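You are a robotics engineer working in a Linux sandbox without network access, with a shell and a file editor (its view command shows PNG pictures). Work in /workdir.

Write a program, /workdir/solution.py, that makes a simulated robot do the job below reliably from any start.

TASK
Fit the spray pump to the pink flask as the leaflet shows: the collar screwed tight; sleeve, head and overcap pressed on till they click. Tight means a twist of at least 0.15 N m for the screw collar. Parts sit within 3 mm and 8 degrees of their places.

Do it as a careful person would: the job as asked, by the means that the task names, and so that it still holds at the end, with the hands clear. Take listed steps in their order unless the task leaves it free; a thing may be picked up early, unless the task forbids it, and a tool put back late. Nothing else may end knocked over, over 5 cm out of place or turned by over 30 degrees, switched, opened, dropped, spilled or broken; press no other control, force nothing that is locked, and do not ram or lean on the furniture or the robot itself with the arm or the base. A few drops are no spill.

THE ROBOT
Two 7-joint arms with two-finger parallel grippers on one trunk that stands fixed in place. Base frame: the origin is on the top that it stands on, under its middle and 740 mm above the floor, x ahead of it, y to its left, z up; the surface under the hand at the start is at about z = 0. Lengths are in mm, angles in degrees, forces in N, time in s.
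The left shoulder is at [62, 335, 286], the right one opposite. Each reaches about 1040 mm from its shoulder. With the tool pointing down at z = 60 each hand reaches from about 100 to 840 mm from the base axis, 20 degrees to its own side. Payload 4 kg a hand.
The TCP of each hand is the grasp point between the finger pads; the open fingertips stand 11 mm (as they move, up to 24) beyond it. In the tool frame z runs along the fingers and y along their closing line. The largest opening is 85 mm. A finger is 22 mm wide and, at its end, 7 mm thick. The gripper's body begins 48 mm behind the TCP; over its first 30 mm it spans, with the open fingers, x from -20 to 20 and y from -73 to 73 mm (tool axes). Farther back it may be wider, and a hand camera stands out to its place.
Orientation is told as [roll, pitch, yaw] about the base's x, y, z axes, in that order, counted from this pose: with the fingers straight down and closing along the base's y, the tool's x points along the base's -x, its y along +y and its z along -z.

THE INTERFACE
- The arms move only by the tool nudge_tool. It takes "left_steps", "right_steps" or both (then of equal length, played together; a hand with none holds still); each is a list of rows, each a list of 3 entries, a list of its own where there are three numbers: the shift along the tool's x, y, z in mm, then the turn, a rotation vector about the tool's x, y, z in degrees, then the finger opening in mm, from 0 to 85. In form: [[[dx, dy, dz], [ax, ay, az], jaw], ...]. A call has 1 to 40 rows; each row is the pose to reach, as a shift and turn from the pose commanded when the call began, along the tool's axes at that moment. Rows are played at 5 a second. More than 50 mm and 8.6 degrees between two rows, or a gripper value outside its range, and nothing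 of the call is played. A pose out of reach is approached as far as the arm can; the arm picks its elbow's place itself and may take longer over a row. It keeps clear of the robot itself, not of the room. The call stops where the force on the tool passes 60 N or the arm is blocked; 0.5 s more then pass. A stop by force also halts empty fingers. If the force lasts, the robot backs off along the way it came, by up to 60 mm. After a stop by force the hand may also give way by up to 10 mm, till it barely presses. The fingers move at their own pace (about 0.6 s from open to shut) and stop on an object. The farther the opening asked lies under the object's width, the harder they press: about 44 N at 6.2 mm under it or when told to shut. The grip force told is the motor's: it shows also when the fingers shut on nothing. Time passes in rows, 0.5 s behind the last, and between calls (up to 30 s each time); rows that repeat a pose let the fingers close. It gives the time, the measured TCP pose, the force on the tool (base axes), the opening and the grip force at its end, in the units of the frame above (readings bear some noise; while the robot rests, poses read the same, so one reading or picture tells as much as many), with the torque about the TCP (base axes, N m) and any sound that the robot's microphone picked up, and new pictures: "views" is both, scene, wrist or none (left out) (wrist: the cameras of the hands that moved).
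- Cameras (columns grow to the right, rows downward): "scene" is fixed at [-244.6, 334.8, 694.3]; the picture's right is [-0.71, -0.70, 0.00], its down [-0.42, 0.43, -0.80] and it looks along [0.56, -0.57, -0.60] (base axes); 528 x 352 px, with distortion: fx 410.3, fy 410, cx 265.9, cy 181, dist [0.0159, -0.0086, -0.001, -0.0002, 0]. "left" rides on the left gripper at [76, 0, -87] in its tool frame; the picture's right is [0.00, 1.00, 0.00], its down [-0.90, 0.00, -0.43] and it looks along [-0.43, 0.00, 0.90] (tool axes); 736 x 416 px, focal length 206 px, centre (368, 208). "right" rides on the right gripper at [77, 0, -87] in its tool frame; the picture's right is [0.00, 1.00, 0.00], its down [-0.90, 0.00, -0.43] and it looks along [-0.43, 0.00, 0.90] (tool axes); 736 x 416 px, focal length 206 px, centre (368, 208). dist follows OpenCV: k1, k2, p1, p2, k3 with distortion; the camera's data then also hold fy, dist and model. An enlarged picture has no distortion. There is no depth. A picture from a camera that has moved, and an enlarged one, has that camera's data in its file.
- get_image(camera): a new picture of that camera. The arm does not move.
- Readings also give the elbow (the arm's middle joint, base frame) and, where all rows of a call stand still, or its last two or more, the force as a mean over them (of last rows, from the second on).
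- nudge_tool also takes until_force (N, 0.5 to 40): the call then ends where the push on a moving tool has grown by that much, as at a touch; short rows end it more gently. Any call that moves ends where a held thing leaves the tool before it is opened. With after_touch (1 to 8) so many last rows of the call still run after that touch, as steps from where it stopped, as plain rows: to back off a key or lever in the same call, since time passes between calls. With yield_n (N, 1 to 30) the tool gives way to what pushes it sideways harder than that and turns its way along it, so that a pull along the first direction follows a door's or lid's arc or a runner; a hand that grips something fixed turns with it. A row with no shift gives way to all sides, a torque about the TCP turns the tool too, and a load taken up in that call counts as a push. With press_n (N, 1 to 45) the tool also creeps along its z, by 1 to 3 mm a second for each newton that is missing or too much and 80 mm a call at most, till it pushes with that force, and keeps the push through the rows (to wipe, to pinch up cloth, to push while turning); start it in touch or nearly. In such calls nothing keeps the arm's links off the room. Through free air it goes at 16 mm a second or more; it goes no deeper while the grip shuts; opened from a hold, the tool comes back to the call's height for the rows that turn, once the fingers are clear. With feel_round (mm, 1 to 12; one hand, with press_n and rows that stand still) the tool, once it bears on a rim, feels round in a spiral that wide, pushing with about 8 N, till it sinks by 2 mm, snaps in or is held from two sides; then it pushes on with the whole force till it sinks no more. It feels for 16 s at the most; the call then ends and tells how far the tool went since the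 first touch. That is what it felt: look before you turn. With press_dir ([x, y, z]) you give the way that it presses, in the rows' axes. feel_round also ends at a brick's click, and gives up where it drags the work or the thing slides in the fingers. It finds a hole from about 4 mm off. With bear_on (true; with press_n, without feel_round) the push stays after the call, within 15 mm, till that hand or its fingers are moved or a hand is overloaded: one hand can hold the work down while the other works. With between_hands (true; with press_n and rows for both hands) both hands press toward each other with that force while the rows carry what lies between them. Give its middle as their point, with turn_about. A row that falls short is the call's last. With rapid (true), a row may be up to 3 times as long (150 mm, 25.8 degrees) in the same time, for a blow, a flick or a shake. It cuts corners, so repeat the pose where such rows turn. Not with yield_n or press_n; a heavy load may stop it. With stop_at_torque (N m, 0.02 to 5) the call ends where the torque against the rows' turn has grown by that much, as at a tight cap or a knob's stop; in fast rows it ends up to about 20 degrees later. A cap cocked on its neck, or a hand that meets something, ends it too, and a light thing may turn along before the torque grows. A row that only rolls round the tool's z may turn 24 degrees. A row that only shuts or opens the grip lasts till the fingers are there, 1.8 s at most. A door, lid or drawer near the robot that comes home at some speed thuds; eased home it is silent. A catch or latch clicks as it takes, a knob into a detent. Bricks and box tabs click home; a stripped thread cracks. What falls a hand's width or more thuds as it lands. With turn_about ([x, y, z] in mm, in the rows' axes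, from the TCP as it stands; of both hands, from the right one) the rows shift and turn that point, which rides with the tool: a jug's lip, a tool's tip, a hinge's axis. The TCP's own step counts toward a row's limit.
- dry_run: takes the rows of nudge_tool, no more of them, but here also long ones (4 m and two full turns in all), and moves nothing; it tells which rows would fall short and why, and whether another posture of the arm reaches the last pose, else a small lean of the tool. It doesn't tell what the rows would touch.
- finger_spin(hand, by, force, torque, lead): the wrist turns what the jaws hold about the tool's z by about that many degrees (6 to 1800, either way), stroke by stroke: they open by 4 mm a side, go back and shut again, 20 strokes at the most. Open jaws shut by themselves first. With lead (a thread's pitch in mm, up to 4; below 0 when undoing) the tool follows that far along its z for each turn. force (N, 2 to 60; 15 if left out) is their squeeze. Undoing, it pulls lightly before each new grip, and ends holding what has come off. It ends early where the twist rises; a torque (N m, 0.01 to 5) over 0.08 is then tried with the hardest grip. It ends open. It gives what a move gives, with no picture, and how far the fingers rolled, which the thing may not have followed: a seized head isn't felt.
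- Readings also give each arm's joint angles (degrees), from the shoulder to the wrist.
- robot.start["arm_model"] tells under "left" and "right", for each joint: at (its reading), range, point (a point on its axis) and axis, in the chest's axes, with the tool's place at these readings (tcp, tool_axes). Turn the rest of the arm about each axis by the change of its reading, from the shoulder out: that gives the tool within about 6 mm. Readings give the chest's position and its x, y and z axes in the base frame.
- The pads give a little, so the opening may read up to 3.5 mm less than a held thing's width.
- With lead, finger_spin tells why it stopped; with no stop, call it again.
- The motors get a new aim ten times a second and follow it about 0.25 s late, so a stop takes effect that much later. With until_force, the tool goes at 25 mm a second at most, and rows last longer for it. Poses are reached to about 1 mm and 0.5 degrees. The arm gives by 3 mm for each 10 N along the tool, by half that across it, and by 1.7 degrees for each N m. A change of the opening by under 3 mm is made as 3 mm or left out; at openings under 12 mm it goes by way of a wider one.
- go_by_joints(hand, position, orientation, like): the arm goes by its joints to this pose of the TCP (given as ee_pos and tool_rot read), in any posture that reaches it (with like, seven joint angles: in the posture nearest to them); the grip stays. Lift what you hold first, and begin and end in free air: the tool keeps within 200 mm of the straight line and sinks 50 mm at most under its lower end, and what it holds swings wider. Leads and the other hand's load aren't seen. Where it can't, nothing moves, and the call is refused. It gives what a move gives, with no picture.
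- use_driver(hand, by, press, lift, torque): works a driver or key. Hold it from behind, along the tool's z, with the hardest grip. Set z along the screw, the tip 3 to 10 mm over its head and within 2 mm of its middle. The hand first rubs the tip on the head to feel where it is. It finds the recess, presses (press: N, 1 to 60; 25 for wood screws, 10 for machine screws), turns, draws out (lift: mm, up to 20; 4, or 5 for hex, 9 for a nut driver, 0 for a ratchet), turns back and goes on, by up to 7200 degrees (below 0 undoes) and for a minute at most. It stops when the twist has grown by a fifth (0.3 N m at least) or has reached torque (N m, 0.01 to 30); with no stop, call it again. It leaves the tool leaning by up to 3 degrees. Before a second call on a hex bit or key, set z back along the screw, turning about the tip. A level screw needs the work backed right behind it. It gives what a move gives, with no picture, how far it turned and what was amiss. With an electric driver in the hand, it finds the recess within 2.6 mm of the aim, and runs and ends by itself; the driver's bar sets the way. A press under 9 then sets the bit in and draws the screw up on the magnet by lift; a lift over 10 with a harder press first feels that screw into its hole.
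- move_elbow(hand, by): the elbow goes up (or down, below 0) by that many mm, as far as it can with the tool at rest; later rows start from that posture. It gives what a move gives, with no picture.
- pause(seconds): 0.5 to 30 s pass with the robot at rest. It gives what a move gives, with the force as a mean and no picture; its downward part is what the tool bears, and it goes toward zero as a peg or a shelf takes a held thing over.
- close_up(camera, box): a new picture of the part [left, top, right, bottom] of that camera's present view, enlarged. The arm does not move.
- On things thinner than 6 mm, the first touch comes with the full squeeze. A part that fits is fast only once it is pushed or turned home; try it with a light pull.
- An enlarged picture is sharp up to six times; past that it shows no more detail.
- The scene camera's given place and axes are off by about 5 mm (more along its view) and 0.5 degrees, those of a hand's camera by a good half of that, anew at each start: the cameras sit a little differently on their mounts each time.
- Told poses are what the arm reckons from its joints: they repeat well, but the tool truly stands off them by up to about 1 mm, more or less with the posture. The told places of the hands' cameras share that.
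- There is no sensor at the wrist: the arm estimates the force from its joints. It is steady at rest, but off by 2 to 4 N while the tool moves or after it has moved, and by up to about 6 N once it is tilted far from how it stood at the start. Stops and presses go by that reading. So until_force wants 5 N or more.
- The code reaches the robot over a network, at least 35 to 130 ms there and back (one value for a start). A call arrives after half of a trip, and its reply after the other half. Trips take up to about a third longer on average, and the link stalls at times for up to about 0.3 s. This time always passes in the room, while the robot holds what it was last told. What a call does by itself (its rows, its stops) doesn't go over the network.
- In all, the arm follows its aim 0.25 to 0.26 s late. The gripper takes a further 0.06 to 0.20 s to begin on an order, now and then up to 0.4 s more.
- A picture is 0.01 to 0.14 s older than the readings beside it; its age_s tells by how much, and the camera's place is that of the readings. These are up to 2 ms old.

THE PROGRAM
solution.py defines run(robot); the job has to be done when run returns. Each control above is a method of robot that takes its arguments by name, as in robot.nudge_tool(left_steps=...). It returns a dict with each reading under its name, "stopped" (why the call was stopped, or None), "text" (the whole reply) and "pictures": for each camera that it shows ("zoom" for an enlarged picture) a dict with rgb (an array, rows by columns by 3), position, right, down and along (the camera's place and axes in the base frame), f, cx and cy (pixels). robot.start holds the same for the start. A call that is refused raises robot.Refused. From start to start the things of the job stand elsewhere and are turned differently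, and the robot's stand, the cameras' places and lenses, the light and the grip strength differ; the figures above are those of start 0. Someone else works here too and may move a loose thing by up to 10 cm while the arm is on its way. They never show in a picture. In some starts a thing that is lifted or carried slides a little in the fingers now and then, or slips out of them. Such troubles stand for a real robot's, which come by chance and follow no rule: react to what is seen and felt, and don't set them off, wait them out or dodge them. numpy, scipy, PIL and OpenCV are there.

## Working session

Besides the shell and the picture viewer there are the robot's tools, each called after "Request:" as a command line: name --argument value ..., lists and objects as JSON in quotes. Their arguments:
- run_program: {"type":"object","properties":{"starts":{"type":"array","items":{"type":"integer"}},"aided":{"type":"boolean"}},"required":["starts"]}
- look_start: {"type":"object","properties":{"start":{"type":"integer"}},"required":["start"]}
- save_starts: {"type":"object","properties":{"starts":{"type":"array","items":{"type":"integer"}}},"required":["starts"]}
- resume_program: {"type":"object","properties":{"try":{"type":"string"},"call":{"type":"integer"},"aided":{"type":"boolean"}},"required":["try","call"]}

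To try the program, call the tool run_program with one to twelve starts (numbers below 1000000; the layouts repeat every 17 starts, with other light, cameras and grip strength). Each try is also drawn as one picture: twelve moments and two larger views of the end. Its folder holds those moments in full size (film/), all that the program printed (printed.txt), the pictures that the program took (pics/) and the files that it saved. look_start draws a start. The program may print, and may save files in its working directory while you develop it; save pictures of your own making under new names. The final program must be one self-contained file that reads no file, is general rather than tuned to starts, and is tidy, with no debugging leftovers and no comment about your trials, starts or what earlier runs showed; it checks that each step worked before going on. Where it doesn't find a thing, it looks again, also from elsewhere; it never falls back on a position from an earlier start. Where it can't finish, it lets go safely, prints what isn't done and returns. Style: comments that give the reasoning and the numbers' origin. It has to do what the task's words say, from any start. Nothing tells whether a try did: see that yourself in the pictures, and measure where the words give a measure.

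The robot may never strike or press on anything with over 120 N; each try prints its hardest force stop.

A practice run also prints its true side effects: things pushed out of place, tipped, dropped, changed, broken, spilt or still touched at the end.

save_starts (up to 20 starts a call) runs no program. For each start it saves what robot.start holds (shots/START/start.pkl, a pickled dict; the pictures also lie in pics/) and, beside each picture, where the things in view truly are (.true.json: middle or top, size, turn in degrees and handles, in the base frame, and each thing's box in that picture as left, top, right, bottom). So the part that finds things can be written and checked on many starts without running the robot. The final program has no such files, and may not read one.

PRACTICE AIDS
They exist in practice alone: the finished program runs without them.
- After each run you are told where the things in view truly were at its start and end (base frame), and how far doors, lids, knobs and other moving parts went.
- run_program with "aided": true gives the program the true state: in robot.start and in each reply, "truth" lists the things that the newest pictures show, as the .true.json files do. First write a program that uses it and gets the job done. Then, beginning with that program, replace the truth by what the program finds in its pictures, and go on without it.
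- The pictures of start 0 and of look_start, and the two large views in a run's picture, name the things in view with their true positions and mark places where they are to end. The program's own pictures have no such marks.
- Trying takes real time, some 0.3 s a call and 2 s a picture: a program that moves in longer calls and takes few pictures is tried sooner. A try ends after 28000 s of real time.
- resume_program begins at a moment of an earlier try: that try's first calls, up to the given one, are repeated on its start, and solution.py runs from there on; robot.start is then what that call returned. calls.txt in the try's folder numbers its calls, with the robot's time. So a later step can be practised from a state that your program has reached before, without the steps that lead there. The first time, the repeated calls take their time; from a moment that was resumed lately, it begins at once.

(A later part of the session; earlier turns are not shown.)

```bash
cd /workdir; cat src/37_parts.py src/40_arm.py
```

```text
def blobs(view, part, wood):
    """Where the part's colour shows, as pairs of a misfit in size and a point.
    Whatever lies on the view's solids is left out, and wood may bear the part."""
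    height, width = view.rgb.shape[:2]
    if "covered" not in view.cache:
        pixels = np.stack(np.meshgrid(np.arange(2, width, 4), np.arange(2, height, 4)), -1)
        covered = view.hidden(view.on_level(pixels.reshape(-1, 2), 1)).reshape(pixels.shape[:2])
        covered = cv2.dilate(covered.astype(np.uint8), np.ones((3, 3), np.uint8))
        view.cache["covered"] = cv2.resize(covered, (width, height), interpolation=cv2.INTER_NEAREST) > 0
    mask = (coloured(view, part.colour) & ~view.cache["covered"]).astype(np.uint8)
    # Close the gaps between the spring's turns, then wipe out the fringes of edges.
    brush = disc(view, view.on_level((width / 2, height / 2), 0), 2.5)
    mask = cv2.morphologyEx(cv2.morphologyEx(mask, cv2.MORPH_CLOSE, brush), cv2.MORPH_OPEN, brush)
    _, labels, stats, middles = cv2.connectedComponentsWithStats(mask)
    ground = coloured(view, "table") | coloured(view, "wood")
    shape, found = part.shape, []
    for label, (area, pixel) in enumerate(zip(stats[1:, cv2.CC_STAT_AREA], middles[1:]), 1):
        above = min(shape.radius, shape.middle)
        sight = view.on_level(pixel, np.arange(100, above, -1.0)[:, None])
        borne = [box.distance(sight - above * UP) < 0 for box in wood]
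        point = sight[np.argmax(np.any(borne + [np.arange(len(sight)) == len(sight) - 1], axis=0))]
        size = area / view.scale(point) ** 2 * (view.ray(pixel) @ view.axes[:, 2])
        misfit = abs(np.log(size / np.sqrt(shape.area * np.pi * shape.radius ** 2)))
        # A part has table or wood all round it. Shade and glare, which have no colour
        # either, lie against something else.
        near = cv2.dilate((labels == label).astype(np.uint8), brush)
        rim = cv2.dilate(near, brush, iterations=2) > near
        misfit += (4 if part.colour in PALE else 1) * (1 - ground[rim].sum() / (rim.sum() + 1))
        if misfit < 3:
            found.append((misfit, point))
    return found


def sightings(views, parts, wood):
    """For each part, the places where it may be, the likeliest first."""
    seen = {part: [blob for view in views for blob in blobs(view, part, wood)] for part in parts}
    places = {}
    # The plainest parts choose first, and the others are unlikely to lie in the same place.
    for part in sorted(parts, key=lambda part: (PALE.get(part.colour, 0),
                                                min((misfit for misfit, _ in seen[part]), default=0))):
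        found = [(misfit + 2 * any(np.linalg.norm((point - spots[0])[:2]) < other.shape.radius + 8
                                   for other, spots in places.items() if spots), point)
                 for misfit, point in seen[part]]
        places[part] = []
        for _, point in sorted(found, key=lambda entry: entry[0]):
            if all(np.linalg.norm(point - known) > 20 for known in places[part]):
                places[part].append(point)
    return places


def for_fitting(part, view, point):
    """The view to fit a part in. For the spring, its thin wire is made into a solid."""
    if part is not SPRING:
        return view
    image = cv2.GaussianBlur(np.sqrt(view.rgb.astype(np.float32) + 4), (0, 0), 1.0)
    brush = disc(view, point, 2.6)
    thin = cv2.morphologyEx(image, cv2.MORPH_CLOSE, brush) - cv2.morphologyEx(image, cv2.MORPH_OPEN, brush)
    return view.repainted((14 * np.tanh(np.linalg.norm(thin, axis=2, keepdims=True) / 4)) ** 2 * np.ones(3))


def settled(views, piece, tips):
    """A piece that is about right, fitted to the views. tips tells by how many degrees
    it may be off: turned about the vertical, and tipped."""
    reach = max(piece.size / 2 * np.radians(max(tips)), 0.5)
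    for reaches in ((reach, 0.7 * reach), (0.7, 0.5, 0.4, 0.3)):
        piece, _ = search(views, piece, grid(2, 2, 2, step=0.3))
        piece = nudged(piece, refine(lambda x: [(view, nudged(piece, x)) for view in views],
                                     [2, 2, 2, *tips], reaches=reaches))
    return piece


Answer = namedtuple("Answer", "score support piece")


def recognise(part, views, point, levels):
    """How the part lies near a point, with its lowest spot on one of the levels: the
    best answer, and then the one that has it turned end for end."""
    shape = part.shape
    views = [for_fitting(part, view, point) for view in views]
    coarse = float(np.clip(Piece(shape, point).size / 45, 0.35, 0.9))

    def answer(piece, tips):
        piece = settled(views, piece, tips)
        share, score = support(views, piece)
        # A part that stands or lies flat is likelier than one that leans.
        return Answer(score + 0.12 * abs(score) * (tips[1] < 1), share, piece), tips

    def answers(axes, tips):
        tried = []
        for axis in axes:
            piece = Piece(shape, point - shape.middle * axis, axis)
            for drop in np.array(levels) - piece.rings(24)[:, 2].min():
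                tried.append(search(views, piece.shifted(drop * UP), grid(18, 18, 0, step=coarse), coarse))
        return [answer(piece, tips) for piece, _ in sorted(tried, key=lambda entry: -entry[1])[:4]]

    found = answers([UP, -UP], (0.02, 0.02))
    if max(entry.support for entry, _ in found) < 0.6:
        found += answers([heading(bearing) for bearing in range(0, 360, 8)], (5, 0.02))
        found += answers([heading(bearing, elevation) for elevation in range(-83, 84, 11)
                          for bearing in np.arange(0, 360, 11 / np.cos(np.radians(elevation)))], (6, 6))
    best, tips = max(found, key=lambda entry: entry[0].score)
    flipped, _ = answer(best.piece.flipped(), tips)
    return sorted([best, flipped], key=lambda entry: -entry.score)


def colour_share(part, views, piece):
    """How much of what shows of a piece has the part's colour, or glares."""
    shape, shares = piece.shape, []
    middles = Shape(np.column_stack([(shape.start + shape.end) / 2 + 0.2 * shape.normal, shape.weight]))
    points = Piece(middles, piece.foot, piece.axis).rings(24)
    for view in views:
        mask = coloured(view, part.colour) | (view.rgb.min(2) > 225)
        values, inside = sampled(view, mask, points)
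        shares += list(values[inside & ~view.behind([piece]).hidden(points)])
    return np.mean(shares) if shares else 0.0


def fit_in_hand(part, views, held, tool, stack):
    """Fits a held part and the pieces under it to the same pictures, so that the
    cameras' errors drop out of the way from the one to the other.

    The first view is the holding hand's own, tool has that hand's axes, and the
    stack ends with the piece that the part goes onto. Gives the held piece, its
    support, and by how much that last piece stands off its place.
    """
    def showing(view, piece, pieces):
        return view.behind(other for other in pieces if other is not piece)

    offsets = []
    for view in views:
        shifts = grid(4, 4, 0, step=0.25) @ view.axes.T
        total = sum(scores([showing(view, piece, stack + [held])], piece, shifts) for piece in stack)
        offsets.append(shifts[np.argmax(total - 0.7 * (shifts ** 2).sum(1))])
    views = [view.but(eye=view.eye + offsets[0] - offset) for view, offset in zip(views, offsets)]
    painted = [for_fitting(part, view, held.centre) for view in views]

    # Between flat pads it can only slide along them, and tip about their closing line.
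    axes = tool[:, [2, 0, 1]]
    slides = grid(14, 10, 1.1, step=0.35) @ axes.T
    tried = []
    for tip in (0, 2, 4, 7, 10, 14, 18, 24, 30, 37, 45):
        for sign in {1, -1 if tip else 1}:
            piece, score = search(painted, nudged(held, np.array([0, 0, 0, sign * tip, 0]), axes), slides)
            tried.append((score - 0.15 * tip - 0.4 * np.linalg.norm(piece.centre - held.centre), piece))
    held = max(tried, key=lambda entry: entry[0])[1]

    def scene(x):
        piece = nudged(held, x, axes)
        under = [other.shifted(offsets[0] + x[5:8] + [*x[8:10], 0] * np.array(other is stack[-1]))
                 for other in stack]
        pairs = []
        for view, paint, shift in zip(views, painted, x[10:].reshape(-1, 3)):
            pairs.append((paint.but(eye=view.eye + shift).behind(under), piece))
            pairs += [(showing(view.but(eye=view.eye + shift), other, under + [piece]), other) for other in under]
        return pairs

    spread = [2, 2, 0.5, 4, 0.5] + [1, 1, 0.7] + [0.2, 0.2] + [0.2] * 3 + [1] * 3 * (len(views) - 1)
    x = refine(scene, spread, reaches=(1.2, 0.9, 0.6, 0.4, 0.3, 0.3))
    pairs = scene(x)[::len(stack) + 1]
    piece = pairs[0][1]
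    return piece, support([view for view, _ in pairs], piece)[0], offsets[0] + x[5:8] + [*x[8:10], 0]


def nozzle_in(view, piece):
    """How dark the darkest spot at the nozzle's height is on the side of the head
    that faces the camera, from 0 to 1, and its bearing."""
    piece, _ = search([view], piece, grid(2, 2, 0, step=0.1) @ view.axes.T, coarse=0.15)
    bearings = azimuth(view.eye - piece.foot) + np.arange(-75, 76)
    ring = HEAD.shape.radius * np.array([heading(bearing) for bearing in bearings])
    spot, plain = (np.mean([sampled(view, view.rgb.mean(2), piece.at(h) + ring)[0] for h in heights], axis=0)
                   for heights in ((9.3, 10, 10.7), (6, 7)))
    # The nozzle is 2.6 mm wide, which makes 23 degrees.
    dark = np.convolve(np.clip(1 - spot / (plain + 1), 0, 1), np.hanning(33) / 16, "same")
    return dark.max(), bearings[np.argmax(dark)]


# ---------------------------------------------------------------------------
# The arms
# ---------------------------------------------------------------------------

# The tool's axes with the fingers straight down, at zero roll, pitch and yaw.
DOWN = np.diag([-1.0, 1.0, -1.0])
# From the arm model: shoulder to elbow, elbow to wrist, wrist to TCP.
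UPPER_ARM, FOREARM, HAND = 421.0, 314.0, 310.0


class Pose(namedtuple("Pose", "origin axes")):
    """Where a tool is; the columns of axes are its x, y and z."""

    def shifted(self, by):
        return Pose(self.origin + by, self.axes)

    def raised_to(self, z):
        return self.shifted(UP * max(z - self.origin[2], 0))

    def place(self, points):
        return self.origin + points @ self.axes.T

    def step_to(self, other):
        """The shift and the rotation vector to another pose, in this one's axes."""
        spin = Rotation.from_matrix(self.axes.T @ other.axes).as_rotvec(degrees=True)
        return self.axes.T @ (other.origin - self.origin), spin

    def gap_to(self, other):
        return [float(np.linalg.norm(v)) for v in self.step_to(other)]

    @property
    def wrist(self):
        return self.origin - HAND * self.axes[:, 2]

    @property
    def tilt(self):
        return angle(self.axes[:, 2], -UP)


def fingertip(opening):
    """How far the fingertips stand beyond the TCP (measured on the table top)."""
    return float(np.interp(opening, [0, 12, 25, 40, 60, 85], [24, 24.5, 24.1, 22.8, 19.1, 11]))


def hand_boxes(opening):
    """The gripper in the tool frame, from its data and from pictures of it: the
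    palm, camera and wrist, then each finger's linkage, backing and pad."""
    tip, y = fingertip(opening), opening / 2
    boxes = [Box((-20, -43, -80), (20, 43, -58)), Box((-40, -62, -155), (40, 62, -80)),
             Box((40, -25, -140), (102, 25, -88)), Box((-48, -48, -HAND - 45), (48, 48, -155))]
    for side in (1, -1):
        boxes += [Box((-20, side * min(y + 2, 8), -80), (20, side * (y + 15), tip - 39)),
                  Box((-14, side * (y + 15), tip - 57), (14, side * (y + 24), tip - 36)),
                  Box((-14, side * (y + 24), tip - 57), (14, side * (y + 31), tip - 43)),
                  Box((-10, side * 30, -85), (10, side * (55 + y / 3), tip - 57)),
                  Box((-7.5, side * (y + 7), tip - 39), (7.5, side * (y + 15), tip - 4)),
                  Box((-11, side * y, tip - 38), (11, side * (y + 7), tip))]
    return boxes


def hand_points(opening):
    """Points on the gripper's surface, closer together toward the fingertips,
    whose corners are rounded by 4 mm."""
    tip = fingertip(opening)
    points = np.concatenate([box.surface(np.clip((tip - box.centre[2]) / 4.5, 4.5, 40))
                             for box in hand_boxes(opening)])
    corner = np.column_stack([np.abs(points[:, 0]) - 7, points[:, 2] - tip + 4])
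    at = (corner > 0).all(1)
    rounded = 4 * unit(corner[at])
    points[at, 0] = np.sign(points[at, 0]) * (7 + rounded[:, 0])
    points[at, 2] = tip - 4 + rounded[:, 1]
    return points


def limb(a, b, radius):
    length = np.linalg.norm(b - a)
    return Box((-radius, -radius, 0), (radius, radius, length), a, frame_about(unit(b - a)))


def clearance(points, solids):
    """The least distance from the points to any of the solids, up to 60 mm."""
    least, low, high = 60.0, points.min(0), points.max(0)
    for solid in solids:
        near = points[((points > solid.least - least) & (points < solid.most + least)).all(1)] \
            if ((low < solid.most + least) & (high > solid.least - least)).all() else ()
        if len(near):
            least = min(least, solid.distance(near).min())
    return least


def line(a, b, step):
    """Poses along the straight way from one pose to another."""
    shift, spin = a.step_to(b)
    count = max(1, int(np.ceil(max(np.linalg.norm(shift) / step, np.linalg.norm(spin) / 6))))
    return [Pose(a.place(k * shift), a.axes @ Rotation.from_rotvec(k * spin, degrees=True).as_matrix())
            for k in np.arange(1, count + 1) / count]


class Arm:
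    def __init__(self, robot, side):
        self.robot, self.side = robot, side
        self.outward = 1 if side == "left" else -1
        self.shoulder = np.array([60.0, 330.0 * self.outward, 286.0])
        self.clicked = False
        self.read(robot.start)
        self.jaw = min(self.opening, 85.0)
        # What it holds, as a piece in the tool frame.
        self.held = None
        camera = View.of(robot.start["pictures"][side])
        self.mount = camera.but(eye=self.pose.axes.T @ (camera.eye - self.pose.origin),
                                axes=self.pose.axes.T @ camera.axes)
        self.camera_error, self.table = np.zeros(6), table_tint(camera.rgb)
        # High on its own side, out of the other arm's way, the wrist in mid-range.
        self.home = Pose(self.shoulder * [1, 1, 0] + [400, 20 * self.outward, 400], turn(UP, 180) @ DOWN)

    def read(self, reply):
        def value(name):
            return np.array(reply[f"{self.side}_{name}"], float)

        spin = Rotation.from_euler("xyz", value("tool_rot"), degrees=True).as_matrix()
        self.pose = Pose(value("ee_pos"), spin @ DOWN)
        self.opening, self.force = float(value("gripper_width")), value("force")
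        self.elbow, self.joints = value("elbow"), value("joint angles")
        self.clicked |= any(sound in str(reply.get("heard")) for sound in ("snap", "click"))
        return reply

    def solids(self):
        return ([box.moved(*self.pose) for box in hand_boxes(self.opening)]
                + [limb(self.shoulder, self.elbow, 55), limb(self.elbow, self.pose.wrist, 50)])

    def posture(self, pose):
        """The elbow's place, the wrist's bend and its roll at a pose if the elbow
        stays up, or None if that is beyond the joints' ranges."""
        span = pose.wrist - self.shoulder
        length = np.linalg.norm(span)
        if not 255 < length < UPPER_ARM + FOREARM - 8 or np.hypot(*span[:2]) < 150:
            return None
        span /= length
        along = (UPPER_ARM ** 2 - FOREARM ** 2 + length ** 2) / (2 * length)
        elbow = self.shoulder + along * span + np.sqrt(UPPER_ARM ** 2 - along ** 2) * unit(UP - span * span[2])
        x, y, z = unit(pose.wrist - elbow) @ pose.axes
        bend, roll = np.degrees([np.arccos(z), np.arctan2(-y, x)])
        # A straight wrist has to whirl round for the smallest turn of the tool.
        return (elbow, bend, roll) if 18 < bend < 113 else None

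    def strain(self, pose):
        """0 for an easy pose, more toward the joints' limits, infinite beyond."""
        posture = self.posture(pose)
        if posture is None or abs(posture[2]) > 160:
            return np.inf
        elbow, bend, roll = posture
        span = pose.wrist - self.shoulder
        # Once the upper arm stands upright, the elbow may swing out to either side.
        ahead = (elbow - self.shoulder) @ unit(span * [1, 1, 0])
        return (max(abs(roll) - 125, 0) / 15 + max(28 - bend, bend - 101, 0) / 10
                + max(np.linalg.norm(span) - 690, 0) / 25 + max(60 - ahead, 0) / 40)

    def outline(self, pose, hand):
        """Points on the hand and the forearm at a pose; hand has the former in the tool frame."""
        forearm = limb(self.posture(pose)[0], pose.wrist, 45)
        return np.concatenate([pose.place(hand), forearm.surface(60)])

    def arc(self, a, b):
        """Poses from a to b that swing round the shoulder, as the first joint does,
        and roll the wrist the way that keeps off its stop. None if out of range."""
        ends = [self.posture(pose) for pose in (a, b)]
        if None in ends:
            return None
        spans = [(pose.wrist - self.shoulder) * [1, 1, 0] for pose in (a, b)]
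        bearing, radii = azimuth(spans[0]), np.linalg.norm(spans, axis=1)
        sweep = wrap(azimuth(spans[1]) - bearing)
        first, last = turn(UP, -bearing) @ a.axes, turn(UP, -bearing - sweep) @ b.axes
        lean = Rotation.from_matrix(swing(first[:, 2], last[:, 2]))
        least_roll = azimuth(((lean.as_matrix() @ first).T @ last)[:, 0])

        def pose_at(k, roll):
            axes = (turn(UP, bearing + k * sweep) @ Rotation.from_rotvec(k * lean.as_rotvec()).as_matrix()
                    @ first @ turn(UP, k * roll))
            origin = (self.shoulder + heading(bearing + k * sweep) * np.interp(k, [0, 1], radii)
                      + HAND * axes[:, 2])
            return Pose(np.append(origin[:2], a.origin[2] + k * (b.origin[2] - a.origin[2])), axes)

        for roll in (least_roll, least_roll - 360 * np.sign(least_roll)):
            poses = [pose_at(k, roll) for k in np.linspace(0, 1, 13)]
            postures = [self.posture(pose) for pose in poses]
            if None not in postures and np.abs(np.diff([p[2] for p in postures])).max() < 90:
                # Rows may be 50 mm and 8.6 degrees apart.
                steps = np.max([p.gap_to(q) for p, q in zip(poses, poses[1:])], axis=0) / [45, 8]
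                count = max(int(np.ceil(12 * steps.max())), 1)
                return [pose_at(k / count, roll) for k in range(1, count + 1)]
        return None

    def route(self, goal, solids, start=None):
        """The lowest way up, over and down to a pose that keeps clear of the solids."""
        start = start or self.pose
        hand = hand_points(self.jaw)[::3]
        if self.held:
            hand = np.concatenate([hand, self.held.rings(6)])
        lower, upper = sorted((start.origin[2], goal.origin[2]))
        for height in [*np.arange(lower, upper - 20, 70), *(upper + np.array([0, 40, 90, 160, 250]))]:
            a, b = start.raised_to(height), goal.raised_to(height)
            across = self.arc(a, b)
            if across is None:
                continue
            up, down = line(start, a, 35), line(b, goal, 35)
            # The arm cuts corners by some millimetres, so the way across keeps 15.
            checks = [(pose, 15) for pose in across] + [(pose, 0) for pose in down]
            if all(self.posture(pose) and clearance(self.outline(pose, hand), solids) > margin
                   for pose, margin in checks):
                return up + across + down
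        return None

    def rows(self, base, poses):
        return [[v.tolist() for v in base.step_to(pose)] + [float(self.jaw)] for pose in poses]

    def can_follow(self, poses, then=()):
        """Asks the robot itself, which knows where its elbow will go."""
        poses = poses[::-(len(poses) // 36 + 1)][::-1] + list(then)
        reply = self.robot.dry_run(**{f"{self.side}_steps": self.rows(self.pose, poses)})
        return "fall short" not in reply["text"]

    def play(self, poses, rest=2, **options):
        """Runs through the poses, and rests some rows for the arm to catch up."""
        poses, base = poses + poses[-1:] * rest, self.pose
        for first in range(0, len(poses), 40):
            batch = poses[first:first + 40]
            reply = self.read(self.robot.nudge_tool(
                **{f"{self.side}_steps": self.rows(base, batch)}, **options))
            if reply["stopped"]:
                break
            base = batch[-1]
        return reply

    def follow(self, poses):
        reply = self.play(poses)
        distance, turned = self.pose.gap_to(poses[-1])
        if reply["stopped"] or distance > 12 or turned > 4:
            raise Trouble(f"the {self.side} hand did not get where it should")

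    def settle(self, goal):
        """Takes out what a move has left over, which may be a millimetre."""
        for _ in range(3):
            distance, turned = self.pose.gap_to(goal)
            if distance < 0.35 and turned < 0.25:
                break
            self.follow(line(self.pose, goal, 15))

    def feel(self, goal, force):
        """Goes straight to a pose at 7 mm/s; False if it meets so much force on the way.

        At that pace the stop's lag of 0.25 s adds 6 N. Each leg starts from the
        measured pose, so that the hand does not wander off the line.
        """
        poses, free = line(self.pose, goal, 1.4), self.force
        for first in range(0, len(poses), 8):
            reply = self.play(poses[first:first + 8], rest=1, until_force=force)
            if reply["stopped"] or np.linalg.norm(self.force - free) > force:
                return False
        return True

    def set_jaw(self, opening):
        if opening != self.jaw:
            self.jaw = opening
            self.play([self.pose])

    def back_off(self, distance):
        """Draws the hand back along its fingers, slowly at first."""
        near, far = (self.pose.shifted(-d * self.pose.axes[:, 2]) for d in (distance / 3, distance))
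        self.play(line(self.pose, near, 6) + line(near, far, 15))

    def camera(self, pose=None):
        pose = pose or self.pose
        return self.mount.but(eye=pose.place(self.mount.eye), axes=pose.axes @ self.mount.axes)

    def picture(self, points=None, margin=0):
        """A picture, enlarged so that it holds the points with a margin (mm) round them."""
        camera = self.camera()
        whole = np.array(camera.rgb.shape[1::-1])
        low, high = np.zeros(2), whole
        if points is not None:
            pixels = camera.project((points[:, None] + margin * np.vstack([np.eye(3), -np.eye(3)])).reshape(-1, 3))
            low, high = pixels.min(0), pixels.max(0)
        # Past six times an enlargement shows no more.
        size = np.ceil(whole * np.clip(((high - low) / whole).max(), 1 / 6, 1))
        corner = np.clip(np.rint((low + high - size) / 2), 0, whole - size)
        box = [int(v) for v in (*corner, *(corner + size))]
        view = View.of(self.robot.close_up(camera=self.side, box=box)["pictures"]["zoom"])
        tint = table_tint(view.rgb)
        self.table = view.table = self.table if tint is None else tint
        return view.corrected(self.camera_error)
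```

```bash
cd /workdir; cat src/45_holds.py src/50_bench.py src/55_scout.py
```

```text
# ---------------------------------------------------------------------------
# Ways to hold a part
# ---------------------------------------------------------------------------

# held is the piece in the tool frame; the pads touch it at width, and must open past span.
Hold = namedtuple("Hold", "cost held width span")


def holds(part, lean, lying, free):
    """The ways to hold a part whose axis leans so many degrees from the fingers'
    line toward the camera, the surest first.

    Once the part is held upright, or lying, it must stand out under the pads by free mm.
    """
    shape, (c, s, _) = part.shape, heading(lean)
    axis, across = np.array([s, 0, -c]), np.array([c, 0, s])
    down = across * np.sign(s + 1e-9) if lying else -axis
    step = float(np.clip(Piece(shape, UP).size / 25, 0.75, 2))
    found = []
    for rank, (low, high) in enumerate(part.bands):
        width = 2 * shape.radius_at((low + high) / 2)
        tip = fingertip(width)
        # The pad is this core with a rim of 4 mm.
        core, middle = Box((-7, -50, tip - 34), (7, 50, tip - 4)), np.array([0, 0, tip - 7])
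        slides = grid(14, 0, 14 + (high - low) / 2, step=step)
        feet = middle + slides[:, :1] * across + (slides[:, 2:] - (low + high) / 2) * axis
        # Slide them all a little, so that one row of them leaves just enough free.
        spare = feet @ down + (Piece(shape, 0 * UP, axis).rings() @ down).max() \
            - (core.corners() @ down).max() - 4 - free
        slack = spare[spare > 0].min(initial=step)
        feet, spare = feet - slack * down, spare - slack
        touching = feet[:, None] + np.linspace(low, high, 21)[:, None] * axis
        inside = 4 - core.distance(touching)
        lengths = (inside > 1).mean(1) * (high - low)
        for i in np.flatnonzero((lengths >= min(high - low, 4)) & (spare > -0.01)):
            cost = (0.8 * (lean != 0) + 2 * rank + 3 * max(1 - lengths[i] / min(high - low, 11), 0)
                    + 0.5 * max(4.5 - inside[i].max(), 0)
                    + 0.06 * np.linalg.norm(touching[i, inside[i] > 1].mean(0) - middle))
            found.append(Hold(cost, Piece(shape, feet[i], axis), width, 2 * shape.radius))
    return sorted(found, key=lambda hold: hold.cost)


def end_holds(part, sign):
    """A squat part that lies close along a block can still be taken by its ends."""
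    shape, axis = part.shape, heading(90 * sign)
    # With the fingertips so high over the table, and the part so far off the pads' middle.
    return [Hold(2 + 0.1 * (lift + abs(x)), Piece(shape, [x, 0, fingertip(shape.high) - shape.radius + lift]
                                                  - shape.high / 2 * axis, axis), shape.high, shape.high)
            for lift, x in ((2, 0), (2, -3), (2, 3), (5, 0), (5, -3), (5, 3))]


def pose_for(held, piece, spin):
    """The tool's pose that brings what it holds onto a piece, spun so far about its
    axis. At no spin the fingers close level, and point down if they hold it by its ends."""
    def frame(axis, closing):
        normal = unit(np.cross(axis, closing))
        return np.column_stack([axis, normal, np.cross(axis, normal)])

    level = np.cross(UP, piece.axis) if abs(piece.axis[2]) < 0.999 else heading(0)
    across = heading(90) if abs(held.axis[1]) < 0.7 else np.cross(-UP, held.axis)
    axes = frame(piece.axis, turn(piece.axis, spin) @ level) @ frame(held.axis, across).T
    return Pose(piece.foot - axes @ held.foot, axes)


# ---------------------------------------------------------------------------
# Moving about and looking
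# ---------------------------------------------------------------------------

def in_the_way(solids, eye, target, radius):
    """Those solids that may hide some of what lies within radius of the target."""
    sight = np.linspace(target, eye, 25)
    slack = np.linalg.norm(eye - target) / 40
    return [solid for solid in solids if solid.distance(sight).min() < radius + slack]


class Bench:
    """Both arms, and what is known to stand on the table."""

    def __init__(self, robot):
        self.robot = robot
        self.arms = Arm(robot, "left"), Arm(robot, "right")
        self.things = {}

    def other(self, arm):
        return self.arms[arm is self.arms[0]]

    def solids(self, without=()):
        return TRUNK + [solid for key, solids in self.things.items() if key not in without for solid in solids]

    def around(self, arm, without=()):
        """All that an arm has to keep off."""
        other = self.other(arm)
        held = [other.held.moved(*other.pose)] if other.held else []
        return [TABLE] + self.solids(without) + other.solids() + held

    def unfold(self):
        """Brings both arms home with their elbows up, whatever posture they had."""
        for arm in self.arms:
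            # go_by_joints may sink by 50 mm, and the leaflet is 265 high.
            arm.play(line(arm.pose, arm.pose.raised_to(400), 40))
        waiting = sorted(self.arms, key=lambda arm: -arm.outward * arm.pose.origin[1])
        for arm in waiting * 2:
            if arm.pose.gap_to(arm.home)[0] > 10:
                try:
                    self.rehome(arm)
                except self.robot.Refused:
                    continue

    def rehome(self, arm):
        rpy = Rotation.from_matrix(arm.home.axes @ DOWN).as_euler("xyz", degrees=True)
        arm.read(self.robot.go_by_joints(
            hand=arm.side, position=arm.home.origin.tolist(), orientation=rpy.tolist(),
            like=[0, 15, 0, 80, 0, 90, 0]))

    def travel(self, arm, goal, without=(), then=()):
        """Takes the arm to a pose in free air; False if there is no way, or if it
        could not go on to the poses that are to come then."""
        poses = arm.route(goal, self.around(arm, without))
        if poses is None or not arm.can_follow(poses, then):
            return False
        arm.follow(poses)
        return True

    def rest(self, arm):
        if arm.pose.gap_to(arm.home)[0] > 10:
            if not self.travel(arm, arm.home):
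                arm.play(line(arm.pose, arm.pose.raised_to(400), 40))
            # The third joint shows how far the elbow has wandered to the side.
            if arm.pose.gap_to(arm.home)[0] > 10 or abs(arm.joints[2]) > 30:
                self.rehome(arm)

    def view(self, arm, points, margin, without=()):
        """A picture from where the arm is, with what may hide parts of it."""
        view, target = arm.picture(points, margin), points.mean(0)
        solids = self.solids(without) + self.other(arm).solids() + arm.solids()
        return view.behind(in_the_way(solids, view.eye, target, np.ptp(points, axis=0).max() + margin))

    def vantages(self, arm, points, distance, elevations, unlike, without, side):
        """Poses from which the arm's camera sees the points, with their costs.

        Later elevations in the list cost more, so does a bearing off the side asked
        for, and so does a line of sight within 60 degrees of one from an eye in unlike,
        since it tells little new.
        """
        target, solids, found = points.mean(0), self.solids(without) + self.other(arm).solids(), []
        now = arm.posture(arm.pose)
        for rank, elevation in enumerate(elevations):
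            for bearing in (side or 0) + np.arange(0, 360, 30 if elevation < 90 else 360):
                eye = target + distance * heading(bearing, elevation)
                camera = arm.mount.but(eye=eye, solids=in_the_way(solids, eye, target, 40))
                cost = 0.6 * rank + 8 * camera.hidden(points).mean() + sum(
                    max(60 - angle(eye - target, other - target), 0) / 12 for other in unlike)
                cost += 0 if side is None else abs(wrap(bearing - side)) / 10
                for lean, yaw in itertools.product((0, 25), range(0, 360, 30)):
                    axes = swing(-UP, heading(bearing + 180, lean - 90)) @ turn(UP, yaw) @ DOWN
                    pose = Pose(eye - axes @ arm.mount.eye, axes)
                    u, v = arm.camera(pose).project(target)
                    # The fingers fill the picture from row 195 down.
                    if 90 < u < 646 and 65 < v < 150 and arm.strain(pose) < np.inf:
                        way = (np.linalg.norm(pose.origin - arm.pose.origin) / 400
                               + (abs(arm.posture(pose)[2] - now[2]) / 120 if now else 0))
                        found.append((cost + lean / 50 + arm.strain(pose) + way, pose))
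        return found

    def look(self, arm, points, margin, distance=200, elevations=(55, 70, 40), unlike=(), without=(), side=None):
        """A picture of the points from the best place that the arm can reach, or None."""
        for reach in (distance, 1.5 * distance):
            options, tries = self.vantages(arm, points, reach, elevations, unlike, without, side), 0
            for _, pose in sorted(options, key=lambda option: option[0]):
                outline = arm.outline(pose, hand_points(arm.jaw)[::3])
                if clearance(outline, self.around(arm)) > 20:
                    if self.travel(arm, pose):
                        return self.view(arm, points, margin, without)
                    tries += 1
                    if tries == 8:
                        break
        return None

    def looks(self, arm, count, points, margin, views=(), **options):
        """The views so far, and up to so many more from other sides."""
        views = list(views)
        for _ in range(count):
            view = self.look(arm, points, margin, unlike=[view.eye for view in views], **options)
            views += [view] if view else []
        if not views:
            raise Trouble("there is no place to look from")
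        return views

    def nearer(self, point):
        """The arm that has the easier reach to a point, with the other one at rest."""
        arm = min(self.arms, key=lambda arm: np.linalg.norm((point - arm.shoulder)[:2]))
        self.rest(self.other(arm))
        return arm


# ---------------------------------------------------------------------------
# Finding the things
# ---------------------------------------------------------------------------

class Scout(Bench):
    """Knows where the fixtures stand and where the loose parts were last seen."""

    def __init__(self, robot):
        super().__init__(robot)
        self.places, self.spots, self.loose = {}, {}, list(PARTS)
        self.rim, self.surveys = None, 0

    def stand(self, fixture, place):
        self.places[fixture] = place
        self.things[fixture] = [box for box in fixture.stood(*place) if box.most[2] > 1]

    def on_table(self, points):
        """Points given along and across the flask, +y toward the leaflet, in the base frame."""
        x, y, yaw = self.places[FLASK]
        return np.asarray(points, float) @ turn(UP, yaw).T + [x, y, 0]

    def explore(self):
        self.unfold()
        views = []
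        # Wide pictures from high up, where nothing can be in the arms' way.
        for x, y, height in ((480, 120, 420), (340, 200, 470), (580, 200, 400)):
            for arm in self.arms:
                views.append(arm.picture())
                if self.travel(arm, Pose(np.array([x, y * arm.outward, height], float),
                                         turn(UP, 180 - 90 * arm.outward) @ DOWN)):
                    views.append(arm.picture())
                self.rest(arm)
            flask, seen = place_fixture(FLASK, views, grid(450, 600, step=15) + [500, 0])
            leaflet, read = place_fixture(LEAFLET, views, grid(450, 600, step=40) + [500, 0], facing=flask)
            if seen > 0.25 and read > 0.4:
                break
        else:
            raise Trouble("the flask or the leaflet does not show")
        flask[2] += 180 * (abs(wrap(flask[2] - leaflet[2])) > 90)
        for fixture, place in ((FLASK, flask), (WALLS, flask), (LEAFLET, leaflet)):
            self.stand(fixture, place)
        self.rim = np.append(flask[:2], RIM)
        self.things[NECK] = [Piece(NECK, self.rim)]
        for arm in self.arms:
            self.calibrate(arm)
        self.survey(views)

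    def calibrate(self, arm):
        """Pictures of the neck from several rolls, heights and sides tell the camera's
        place on the hand apart from the neck's place on the table."""
        self.rest(self.other(arm))
        outward, views, neck = azimuth(self.rim - arm.shoulder), [], self.rim + grid(8, 8, 0, step=8)
        for shift in (0, 25):
            for roll, height in ((-135, 60), (-45, 100), (45, 60), (135 - 2 * shift, 100)):
                pose = Pose(self.rim + (height + shift) * UP, turn(UP, outward + 180 + roll + shift) @ DOWN)
                if self.travel(arm, pose):
                    views.append(self.view(arm, neck, 18, [NECK]))
            for distance, elevation in ((220, 45), (320, 65)):
                views = self.looks(arm, 1, neck, 18, views, distance=distance, elevations=(elevation, 55),
                                   without=[NECK])
            found = calibrate(views, self.rim)
            if found:
                arm.camera_error, self.rim = found
                self.things[NECK] = [Piece(NECK, self.rim)]
                self.stand(FLASK, np.append(self.rim[:2], self.places[FLASK][2]))
                return
        raise Trouble("the flask's neck does not show")

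    def survey(self, wide=()):
        """Pictures the table tile by tile, to place the holders and to spot the loose parts.
        Each survey looks from other places, and every third takes in the table's ends."""
        shift = (0, 70, -70)[self.surveys % 3]
        columns = np.arange(-330, 331, 220) if self.surveys % 3 < 2 else np.arange(-550, 551, 220)
        rows = (-90, 90) if self.surveys % 3 < 2 else (-230, -60, 110)
        self.surveys += 1
        tiles = []
        for i, x in enumerate(columns):
            for y in rows[::(-1) ** i]:
                tile = self.on_table(grid(110, 90, 0, step=45) + [x + shift / 2, y, 0])
                arm = self.nearer(tile.mean(0))
                view = self.look(arm, tile, 8, 400, (90, 75, 60, 45) if shift == 0 else (75, 90, 60, 45))
                if view:
                    tiles.append(view.but(solids=arm.solids() + self.other(arm).solids()))
        self.stand(FLASK, refine_fixture(FLASK, tiles, self.places[FLASK], off=3))
        area, taken = self.on_table(grid(420, 170, 0, step=12))[:, :2], list(self.things[FLASK])
        for holder in HOLDERS:
            place, seen = place_fixture(holder, tiles + list(wide), area, taken)
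            if seen > 0.35:
                self.stand(holder, refine_fixture(holder, tiles, place))
            taken += self.things.get(holder, [])
        glass, stand, *tabs = self.things[FLASK]
        covers = self.solids([FLASK, WALLS, *HOLDERS, *PARTS]) + [glass, *tabs]
        wood = [stand] + [box for holder in HOLDERS for box in self.things.get(holder, [])]
        self.spots = sightings([tile.behind(covers) for tile in tiles], self.loose, wood)
        for part, spots in self.spots.items():
            # How it lies is not known yet, so the hands keep off all that it may take up.
            reach = max(part.shape.radius, min(part.shape.high / 2, 14)) + 5
            self.things[part] = [Box(spot - [reach, reach, 30], spot + reach) for spot in spots[:1]]

    def levels(self, point, radius):
        """The heights on which a part may rest near a point."""
        levels = {0}
        for fixture in (FLASK, *HOLDERS):
            for box in self.things.get(fixture, []):
                if box.distance(np.append(point[:2], box.centre[2])) < radius and box.most[2] < point[2] + 25:
                    levels |= {round(box.most[2]), *fixture.floors}
        return sorted(levels)

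    def examine(self, part, point, levels):
        """How the part lies near a point, or None if it isn't there."""
        arm, shape = self.nearer(point), part.shape
        points = point + grid(5, 5, 3, step=3)
        # Of the pump body in its socket only the top shows, but it may lie flat, too.
        margin = Piece(shape, point).size / 2 + 10 if point[2] < 60 else 30
        views = self.looks(arm, 2, points, margin, without=[part])
        best, flipped = recognise(part, views, point, levels)
        if best.support > 0.3 and (best.support < 0.5 or part is not SPRING and best.score < flipped.score + 8):
            # Only a look at one of its ends tells which end that is.
            sideways = [point + sign * 200 * unit(np.cross(best.piece.axis, UP) + 0.8 * UP) for sign in (1, -1)]
            view = self.look(arm, points, margin, elevations=(40, 55), without=[part],
                             unlike=[view.eye for view in views] + sideways)
            views += [view] if view else []
            best, flipped = recognise(part, views, point, levels)
        if best.support < 0.45 or colour_share(part, views, best.piece) < 0.2:
            return None
        for holder in HOLDERS:
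            if clearance(best.piece.rings(), self.things.get(holder, [])) < 20:
                self.stand(holder, refine_fixture(
                    holder, [view.but(solids=[best.piece]) for view in views], self.places[holder], off=2))
        # The level that it rests on is known better than the cameras tell its height.
        drops = np.array(levels) - best.piece.rings(24)[:, 2].min()
        drop = drops[np.argmin(np.abs(drops))]
        return best.piece.shifted(drop * UP * (abs(drop) < 3.5))

    def locate(self, part):
        """Finds a loose part: where it was last seen, and else by surveying anew."""
        for attempt in range(5):
            if attempt:
                self.survey()
            for point in self.spots[part][:3 if attempt else 1]:
                piece = self.examine(part, point, self.levels(point, part.shape.radius))
                if piece:
                    self.things[part], self.spots[part] = [piece], [piece.at(part.shape.high / 2)]
                    return piece
        raise Missing(f"the {part.name} is nowhere to be seen")
```

```bash
cd /workdir; cat src/60_handling.py
```

```text
# ---------------------------------------------------------------------------
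# Picking up and setting down
# ---------------------------------------------------------------------------

# How far the hand stands back from a grasp for its last look.
STAND_BACK = 45.0

Grasp = namedtuple("Grasp", "arm piece hold spin opening")


class Hands:
    """An open or shut gripper's surface, as its fingers and the bulk behind them."""

    def __init__(self, *openings):
        points = np.concatenate([hand_points(opening) for opening in openings])
        front = points[:, 2] > fingertip(max(openings)) - 42
        self.fingers, self.bulk = points[front], hand_points(max(openings))
        self.bulk = self.bulk[self.bulk[:, 2] <= fingertip(max(openings)) - 42]

    def room(self, pose, solids):
        """The gap to the solids. The bulk is known less well than the fingers, by 4 mm."""
        return min(clearance(pose.place(self.fingers), solids), clearance(pose.place(self.bulk), solids) - 4)


class Handler(Scout):
    """Takes loose parts, however they lie, and brings them to a goal.

    Goals are pairs of a piece and the hand's spin about it.
    """

    def __init__(self, robot):
        super().__init__(robot)
        # How wide the fingers open to let go.
        self.opening = 0.0

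    def fitted(self):
        """The neck and the parts that are on it, as keys of things."""
        return [NECK] + [part for part in PARTS if part not in self.loose]

    def placings(self, arm, held, opening, goals, without, rise=45):
        """The poses that bring a held piece to a goal and so far over it, with
        their costs, the easiest first."""
        options = []
        for goal, spin in goals:
            pose = pose_for(held, goal, spin)
            if pose.tilt < 100:
                # From underneath, the camera would not see where the part goes.
                under = max(-pose.axes[2, 0] - 0.3, 0)
                options.append((max(arm.strain(pose), arm.strain(pose.shifted(rise * UP)))
                                + pose.tilt / 60 + 2 * under, pose))
        hands, solids = Hands(opening), [TABLE] + self.solids(without)
        for cost, pose in sorted(options, key=lambda option: option[0]):
            if cost < np.inf and hands.room(pose, solids) > 0.3:
                gap = clearance(arm.outline(pose, hands.bulk), solids)
                if gap > 8:
                    yield cost, pose

    def table_goals(self, arm, piece, lying):
        """Goals on the free spot of the table that is handiest for an arm."""
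        spots, solids = self.on_table(grid(360, 150, 0, step=30)), self.solids(self.loose[:1])
        room = np.min([solid.distance(spots + 15 * UP) for solid in solids], axis=0)
        spot = spots[np.argmax(3 * np.minimum(room, 110) - np.linalg.norm(spots - piece.centre, axis=1) / 5
                               - np.abs(np.linalg.norm((spots - arm.shoulder)[:, :2], axis=1) - 400) / 2)]
        shape = piece.shape
        if not lying:
            return [(Piece(shape, spot), spin) for spin in range(0, 360, 20)]
        return [(Piece(shape, spot + shape.radius * UP - shape.middle * heading(bearing), heading(bearing)), spin)
                for bearing in range(0, 360, 20) for spin in (0, 180)]

    def grasps(self, part, piece, goals, lying, free):
        """Grasps that are clear of everything both here and at an arm's goals, the best first."""
        pieces = [piece, piece.flipped()] if part is SPRING else [piece]
        without = [part] + self.fitted()
        near = [solid for solid in self.solids([part]) if solid.distance(piece.centre) < 400]
        families = [holds(part, lean, lying, free) for lean in range(-165, 181, 15)]
        if lying and part.shape.squat:
            families += [end_holds(part, sign) for sign in (1, -1)]
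        queue, count = [], itertools.count()
        for ways, arm in itertools.product(filter(None, families), self.arms):
            placing = next(self.placings(arm, ways[0].held, ways[0].span + 10, goals[arm], without), None)
            for end, spin in itertools.product(pieces, range(0, 360, 6)) if placing else ():
                pose = pose_for(ways[0].held, end, spin)
                if pose.tilt < 70:
                    back = pose.shifted(-STAND_BACK * pose.axes[:, 2])
                    cost = placing[0] + pose.tilt / 25 + max(
                        arm.strain(pose), arm.strain(back), arm.strain(back.shifted(80 * UP)))
                    if cost < np.inf:
                        queue.append((cost + ways[0].cost, next(count), Grasp(arm, end, None, spin, None), ways))
        heapq.heapify(queue)
        hands = {(width, gap): Hands(width, span + gap) for gap in (10, 5)
                 for width, span in {hold[2:] for ways in families for hold in ways}}

        # Each stance waits in the queue with the least that it may cost, and
        # returns to it with its true cost once its best hold is known.
        while queue:
            least, _, grasp, ways = heapq.heappop(queue)
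            if grasp.hold:
                yield grasp
                continue
            best = np.inf, None
            for hold in ways:
                if hold.cost >= best[0]:
                    break
                pose = pose_for(hold.held, grasp.piece, grasp.spin)
                hand = hands[hold.width, 10]
                low = (hand.fingers @ pose.axes[2]).min() + pose.origin[2]
                if low < 0.2 or (hand.bulk @ pose.axes[2]).min() + pose.origin[2] < 4:
                    continue
                for gap in (10, 5):
                    room = hands[hold.width, gap].room(pose, near)
                    cost = hold.cost + max(5 - room, 0) + (10 - gap) / 5 + max(1.5 - low, 0) / 3
                    if (room > 0.7 and cost < best[0]
                            and clearance(hold.held.rings(16), hand_boxes(hold.width + 1)) > 0):
                        best = cost, grasp._replace(hold=hold, opening=hold.span + gap)
                    if room > 5 or room < -3:
                        break
                if room < -30:
                    break
            if best[1]:
                heapq.heappush(queue, (least - ways[0].cost + best[0], next(count), best[1], ways))

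    def pick(self, part, piece, goals, lying, free):
        """Takes the part in a grasp that suits the goals. Gives the arm, or None if there is no such grasp."""
        for grasp in itertools.islice(self.grasps(part, piece, goals, lying, free), 30):
            arm, pose = grasp.arm, pose_for(grasp.hold.held, grasp.piece, grasp.spin)
            back = pose.shifted(-STAND_BACK * pose.axes[:, 2])
            self.rest(self.other(arm))
            arm.set_jaw(grasp.opening)
            self.opening = grasp.opening
            if self.travel(arm, back, then=[pose, pose.shifted(90 * UP)]):
                self.take(part, grasp)
                return arm
        return None

    def sharpen(self, arm, part, piece):
        """A piece's place by a look from the posture of the grasp. That shares the
        grasp's errors, and shows whether the part is still there."""
        rings = piece.rings()
        view = self.view(arm, rings[rings[:, 2] > piece.most[2] - 45], 10, [part])
        views = [for_fitting(part, view, piece.centre)]
        piece, _ = search(views, piece, grid(6, 6, 0, step=0.3))
        yaw = 2 * abs(np.sin(np.radians(piece.tilt))) + 0.02
        piece = nudged(piece, refine(lambda x: [(views[0], nudged(piece, x))], [1, 1, 0.02, yaw, 0.02]))
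        if support(views, piece)[0] < 0.33:
            raise Trouble(f"the {part.name} has been moved")
        return piece

    def grip(self, arm, part, width):
        # 4 mm under its width make about 19 N.
        arm.set_jaw(max(width - 4, 0))
        if not width - 2.5 < arm.opening < width + 2:
            raise Trouble(f"the fingers did not close on the {part.name}")

    def take(self, part, grasp):
        arm, hold = grasp.arm, grasp.hold
        piece = self.sharpen(arm, part, grasp.piece)
        pose = pose_for(hold.held, piece, grasp.spin)
        near = pose.shifted(-min(piece.most[2] - piece.least[2] + 8, 30) * pose.axes[:, 2])
        arm.follow(line(arm.pose, near, 10))
        arm.settle(near)
        if not arm.feel(pose, 7):
            # Touching the table a little early does no harm.
            if arm.pose.gap_to(pose)[0] > 2.5:
                raise Trouble(f"the fingers met something beside the {part.name}")
        else:
            arm.settle(pose)
        self.grip(arm, part, hold.width)
        arm.held = piece.seen_from(*arm.pose)
        del self.things[part]
        # Straight up, and slowly till it is out of any socket.
        clear = max([box.most[2] for box in self.solids() if box.distance(piece.centre) < 1], default=0)
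        first = arm.pose.shifted((max(clear - piece.least[2], 0) + 12) * UP)
        arm.follow(line(arm.pose, first, 6) + line(first, first.shifted(25 * UP), 15))

    def carry(self, arm, goals, rise):
        """Takes what the arm holds to so far over the first goal that it can get to; gives the pose at that goal."""
        for by_home in (False, True):
            if by_home and not self.travel(arm, arm.home):
                break
            options = self.placings(arm, arm.held, self.opening, goals, self.fitted(), rise)
            for _, pose in itertools.islice(options, 8):
                if self.travel(arm, pose.shifted(rise * UP), then=[pose]):
                    return pose
        raise Trouble("there is no way to carry the part")

    def let_go(self, arm):
        arm.held = None
        arm.set_jaw(max(self.opening, arm.opening + 5))
        arm.back_off(STAND_BACK)

    def set_down(self, arm, part, goals):
        """Puts the held part on the table, feeling for it."""
        pose = self.carry(arm, goals, 45)
        arm.follow(line(arm.pose, pose.shifted(12 * UP), 8))
        arm.feel(pose.shifted(-2 * UP), 5)
        piece = arm.held.moved(*arm.pose)
        self.things[part], self.spots[part] = [piece], [piece.centre]
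        self.let_go(arm)

    def fetch(self, part, goals):
        """Gets a part into a hand so that it can go to the goals; gives that arm. If it
        lies amiss for that, it is first stood up or laid down in a free place."""
        for _ in range(4):
            piece = self.locate(part)
            arm = self.pick(part, piece, dict.fromkeys(self.arms, goals), False, part.free)
            if arm:
                return arm
            for lying in (False, True) if part.shape.squat else (True,):
                halfway = {arm: self.table_goals(arm, piece, lying) for arm in self.arms}
                arm = self.pick(part, piece, halfway, lying, 1)
                if arm:
                    self.set_down(arm, part, halfway[arm])
                    break
            else:
                break
        raise Trouble(f"there is no way to take the {part.name}")

    def withdraw(self, part):
        """After a trouble: sets down what a hand still holds, and takes both hands away."""
        for arm in self.arms:
            if arm.held and arm.opening > arm.jaw + 2:
                piece = arm.held.moved(*arm.pose)
                arm.play(line(arm.pose, arm.pose.shifted(max(RIM + 45 - piece.least[2], 0) * UP), 8))
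                for lying in (False, True) if part.shape.squat else (True, False):
                    with suppress(Trouble):
                        if arm.held:
                            self.set_down(arm, part, self.table_goals(arm, piece, lying))
            elif arm.pose.gap_to(arm.home)[0] > 10:
                if arm.held:
                    self.spots[part] = [arm.pose.origin * [1, 1, 0] + 10 * UP]
                self.let_go(arm)
        for arm in self.arms:
            with suppress(Trouble, self.robot.Refused):
                self.rest(arm)
```

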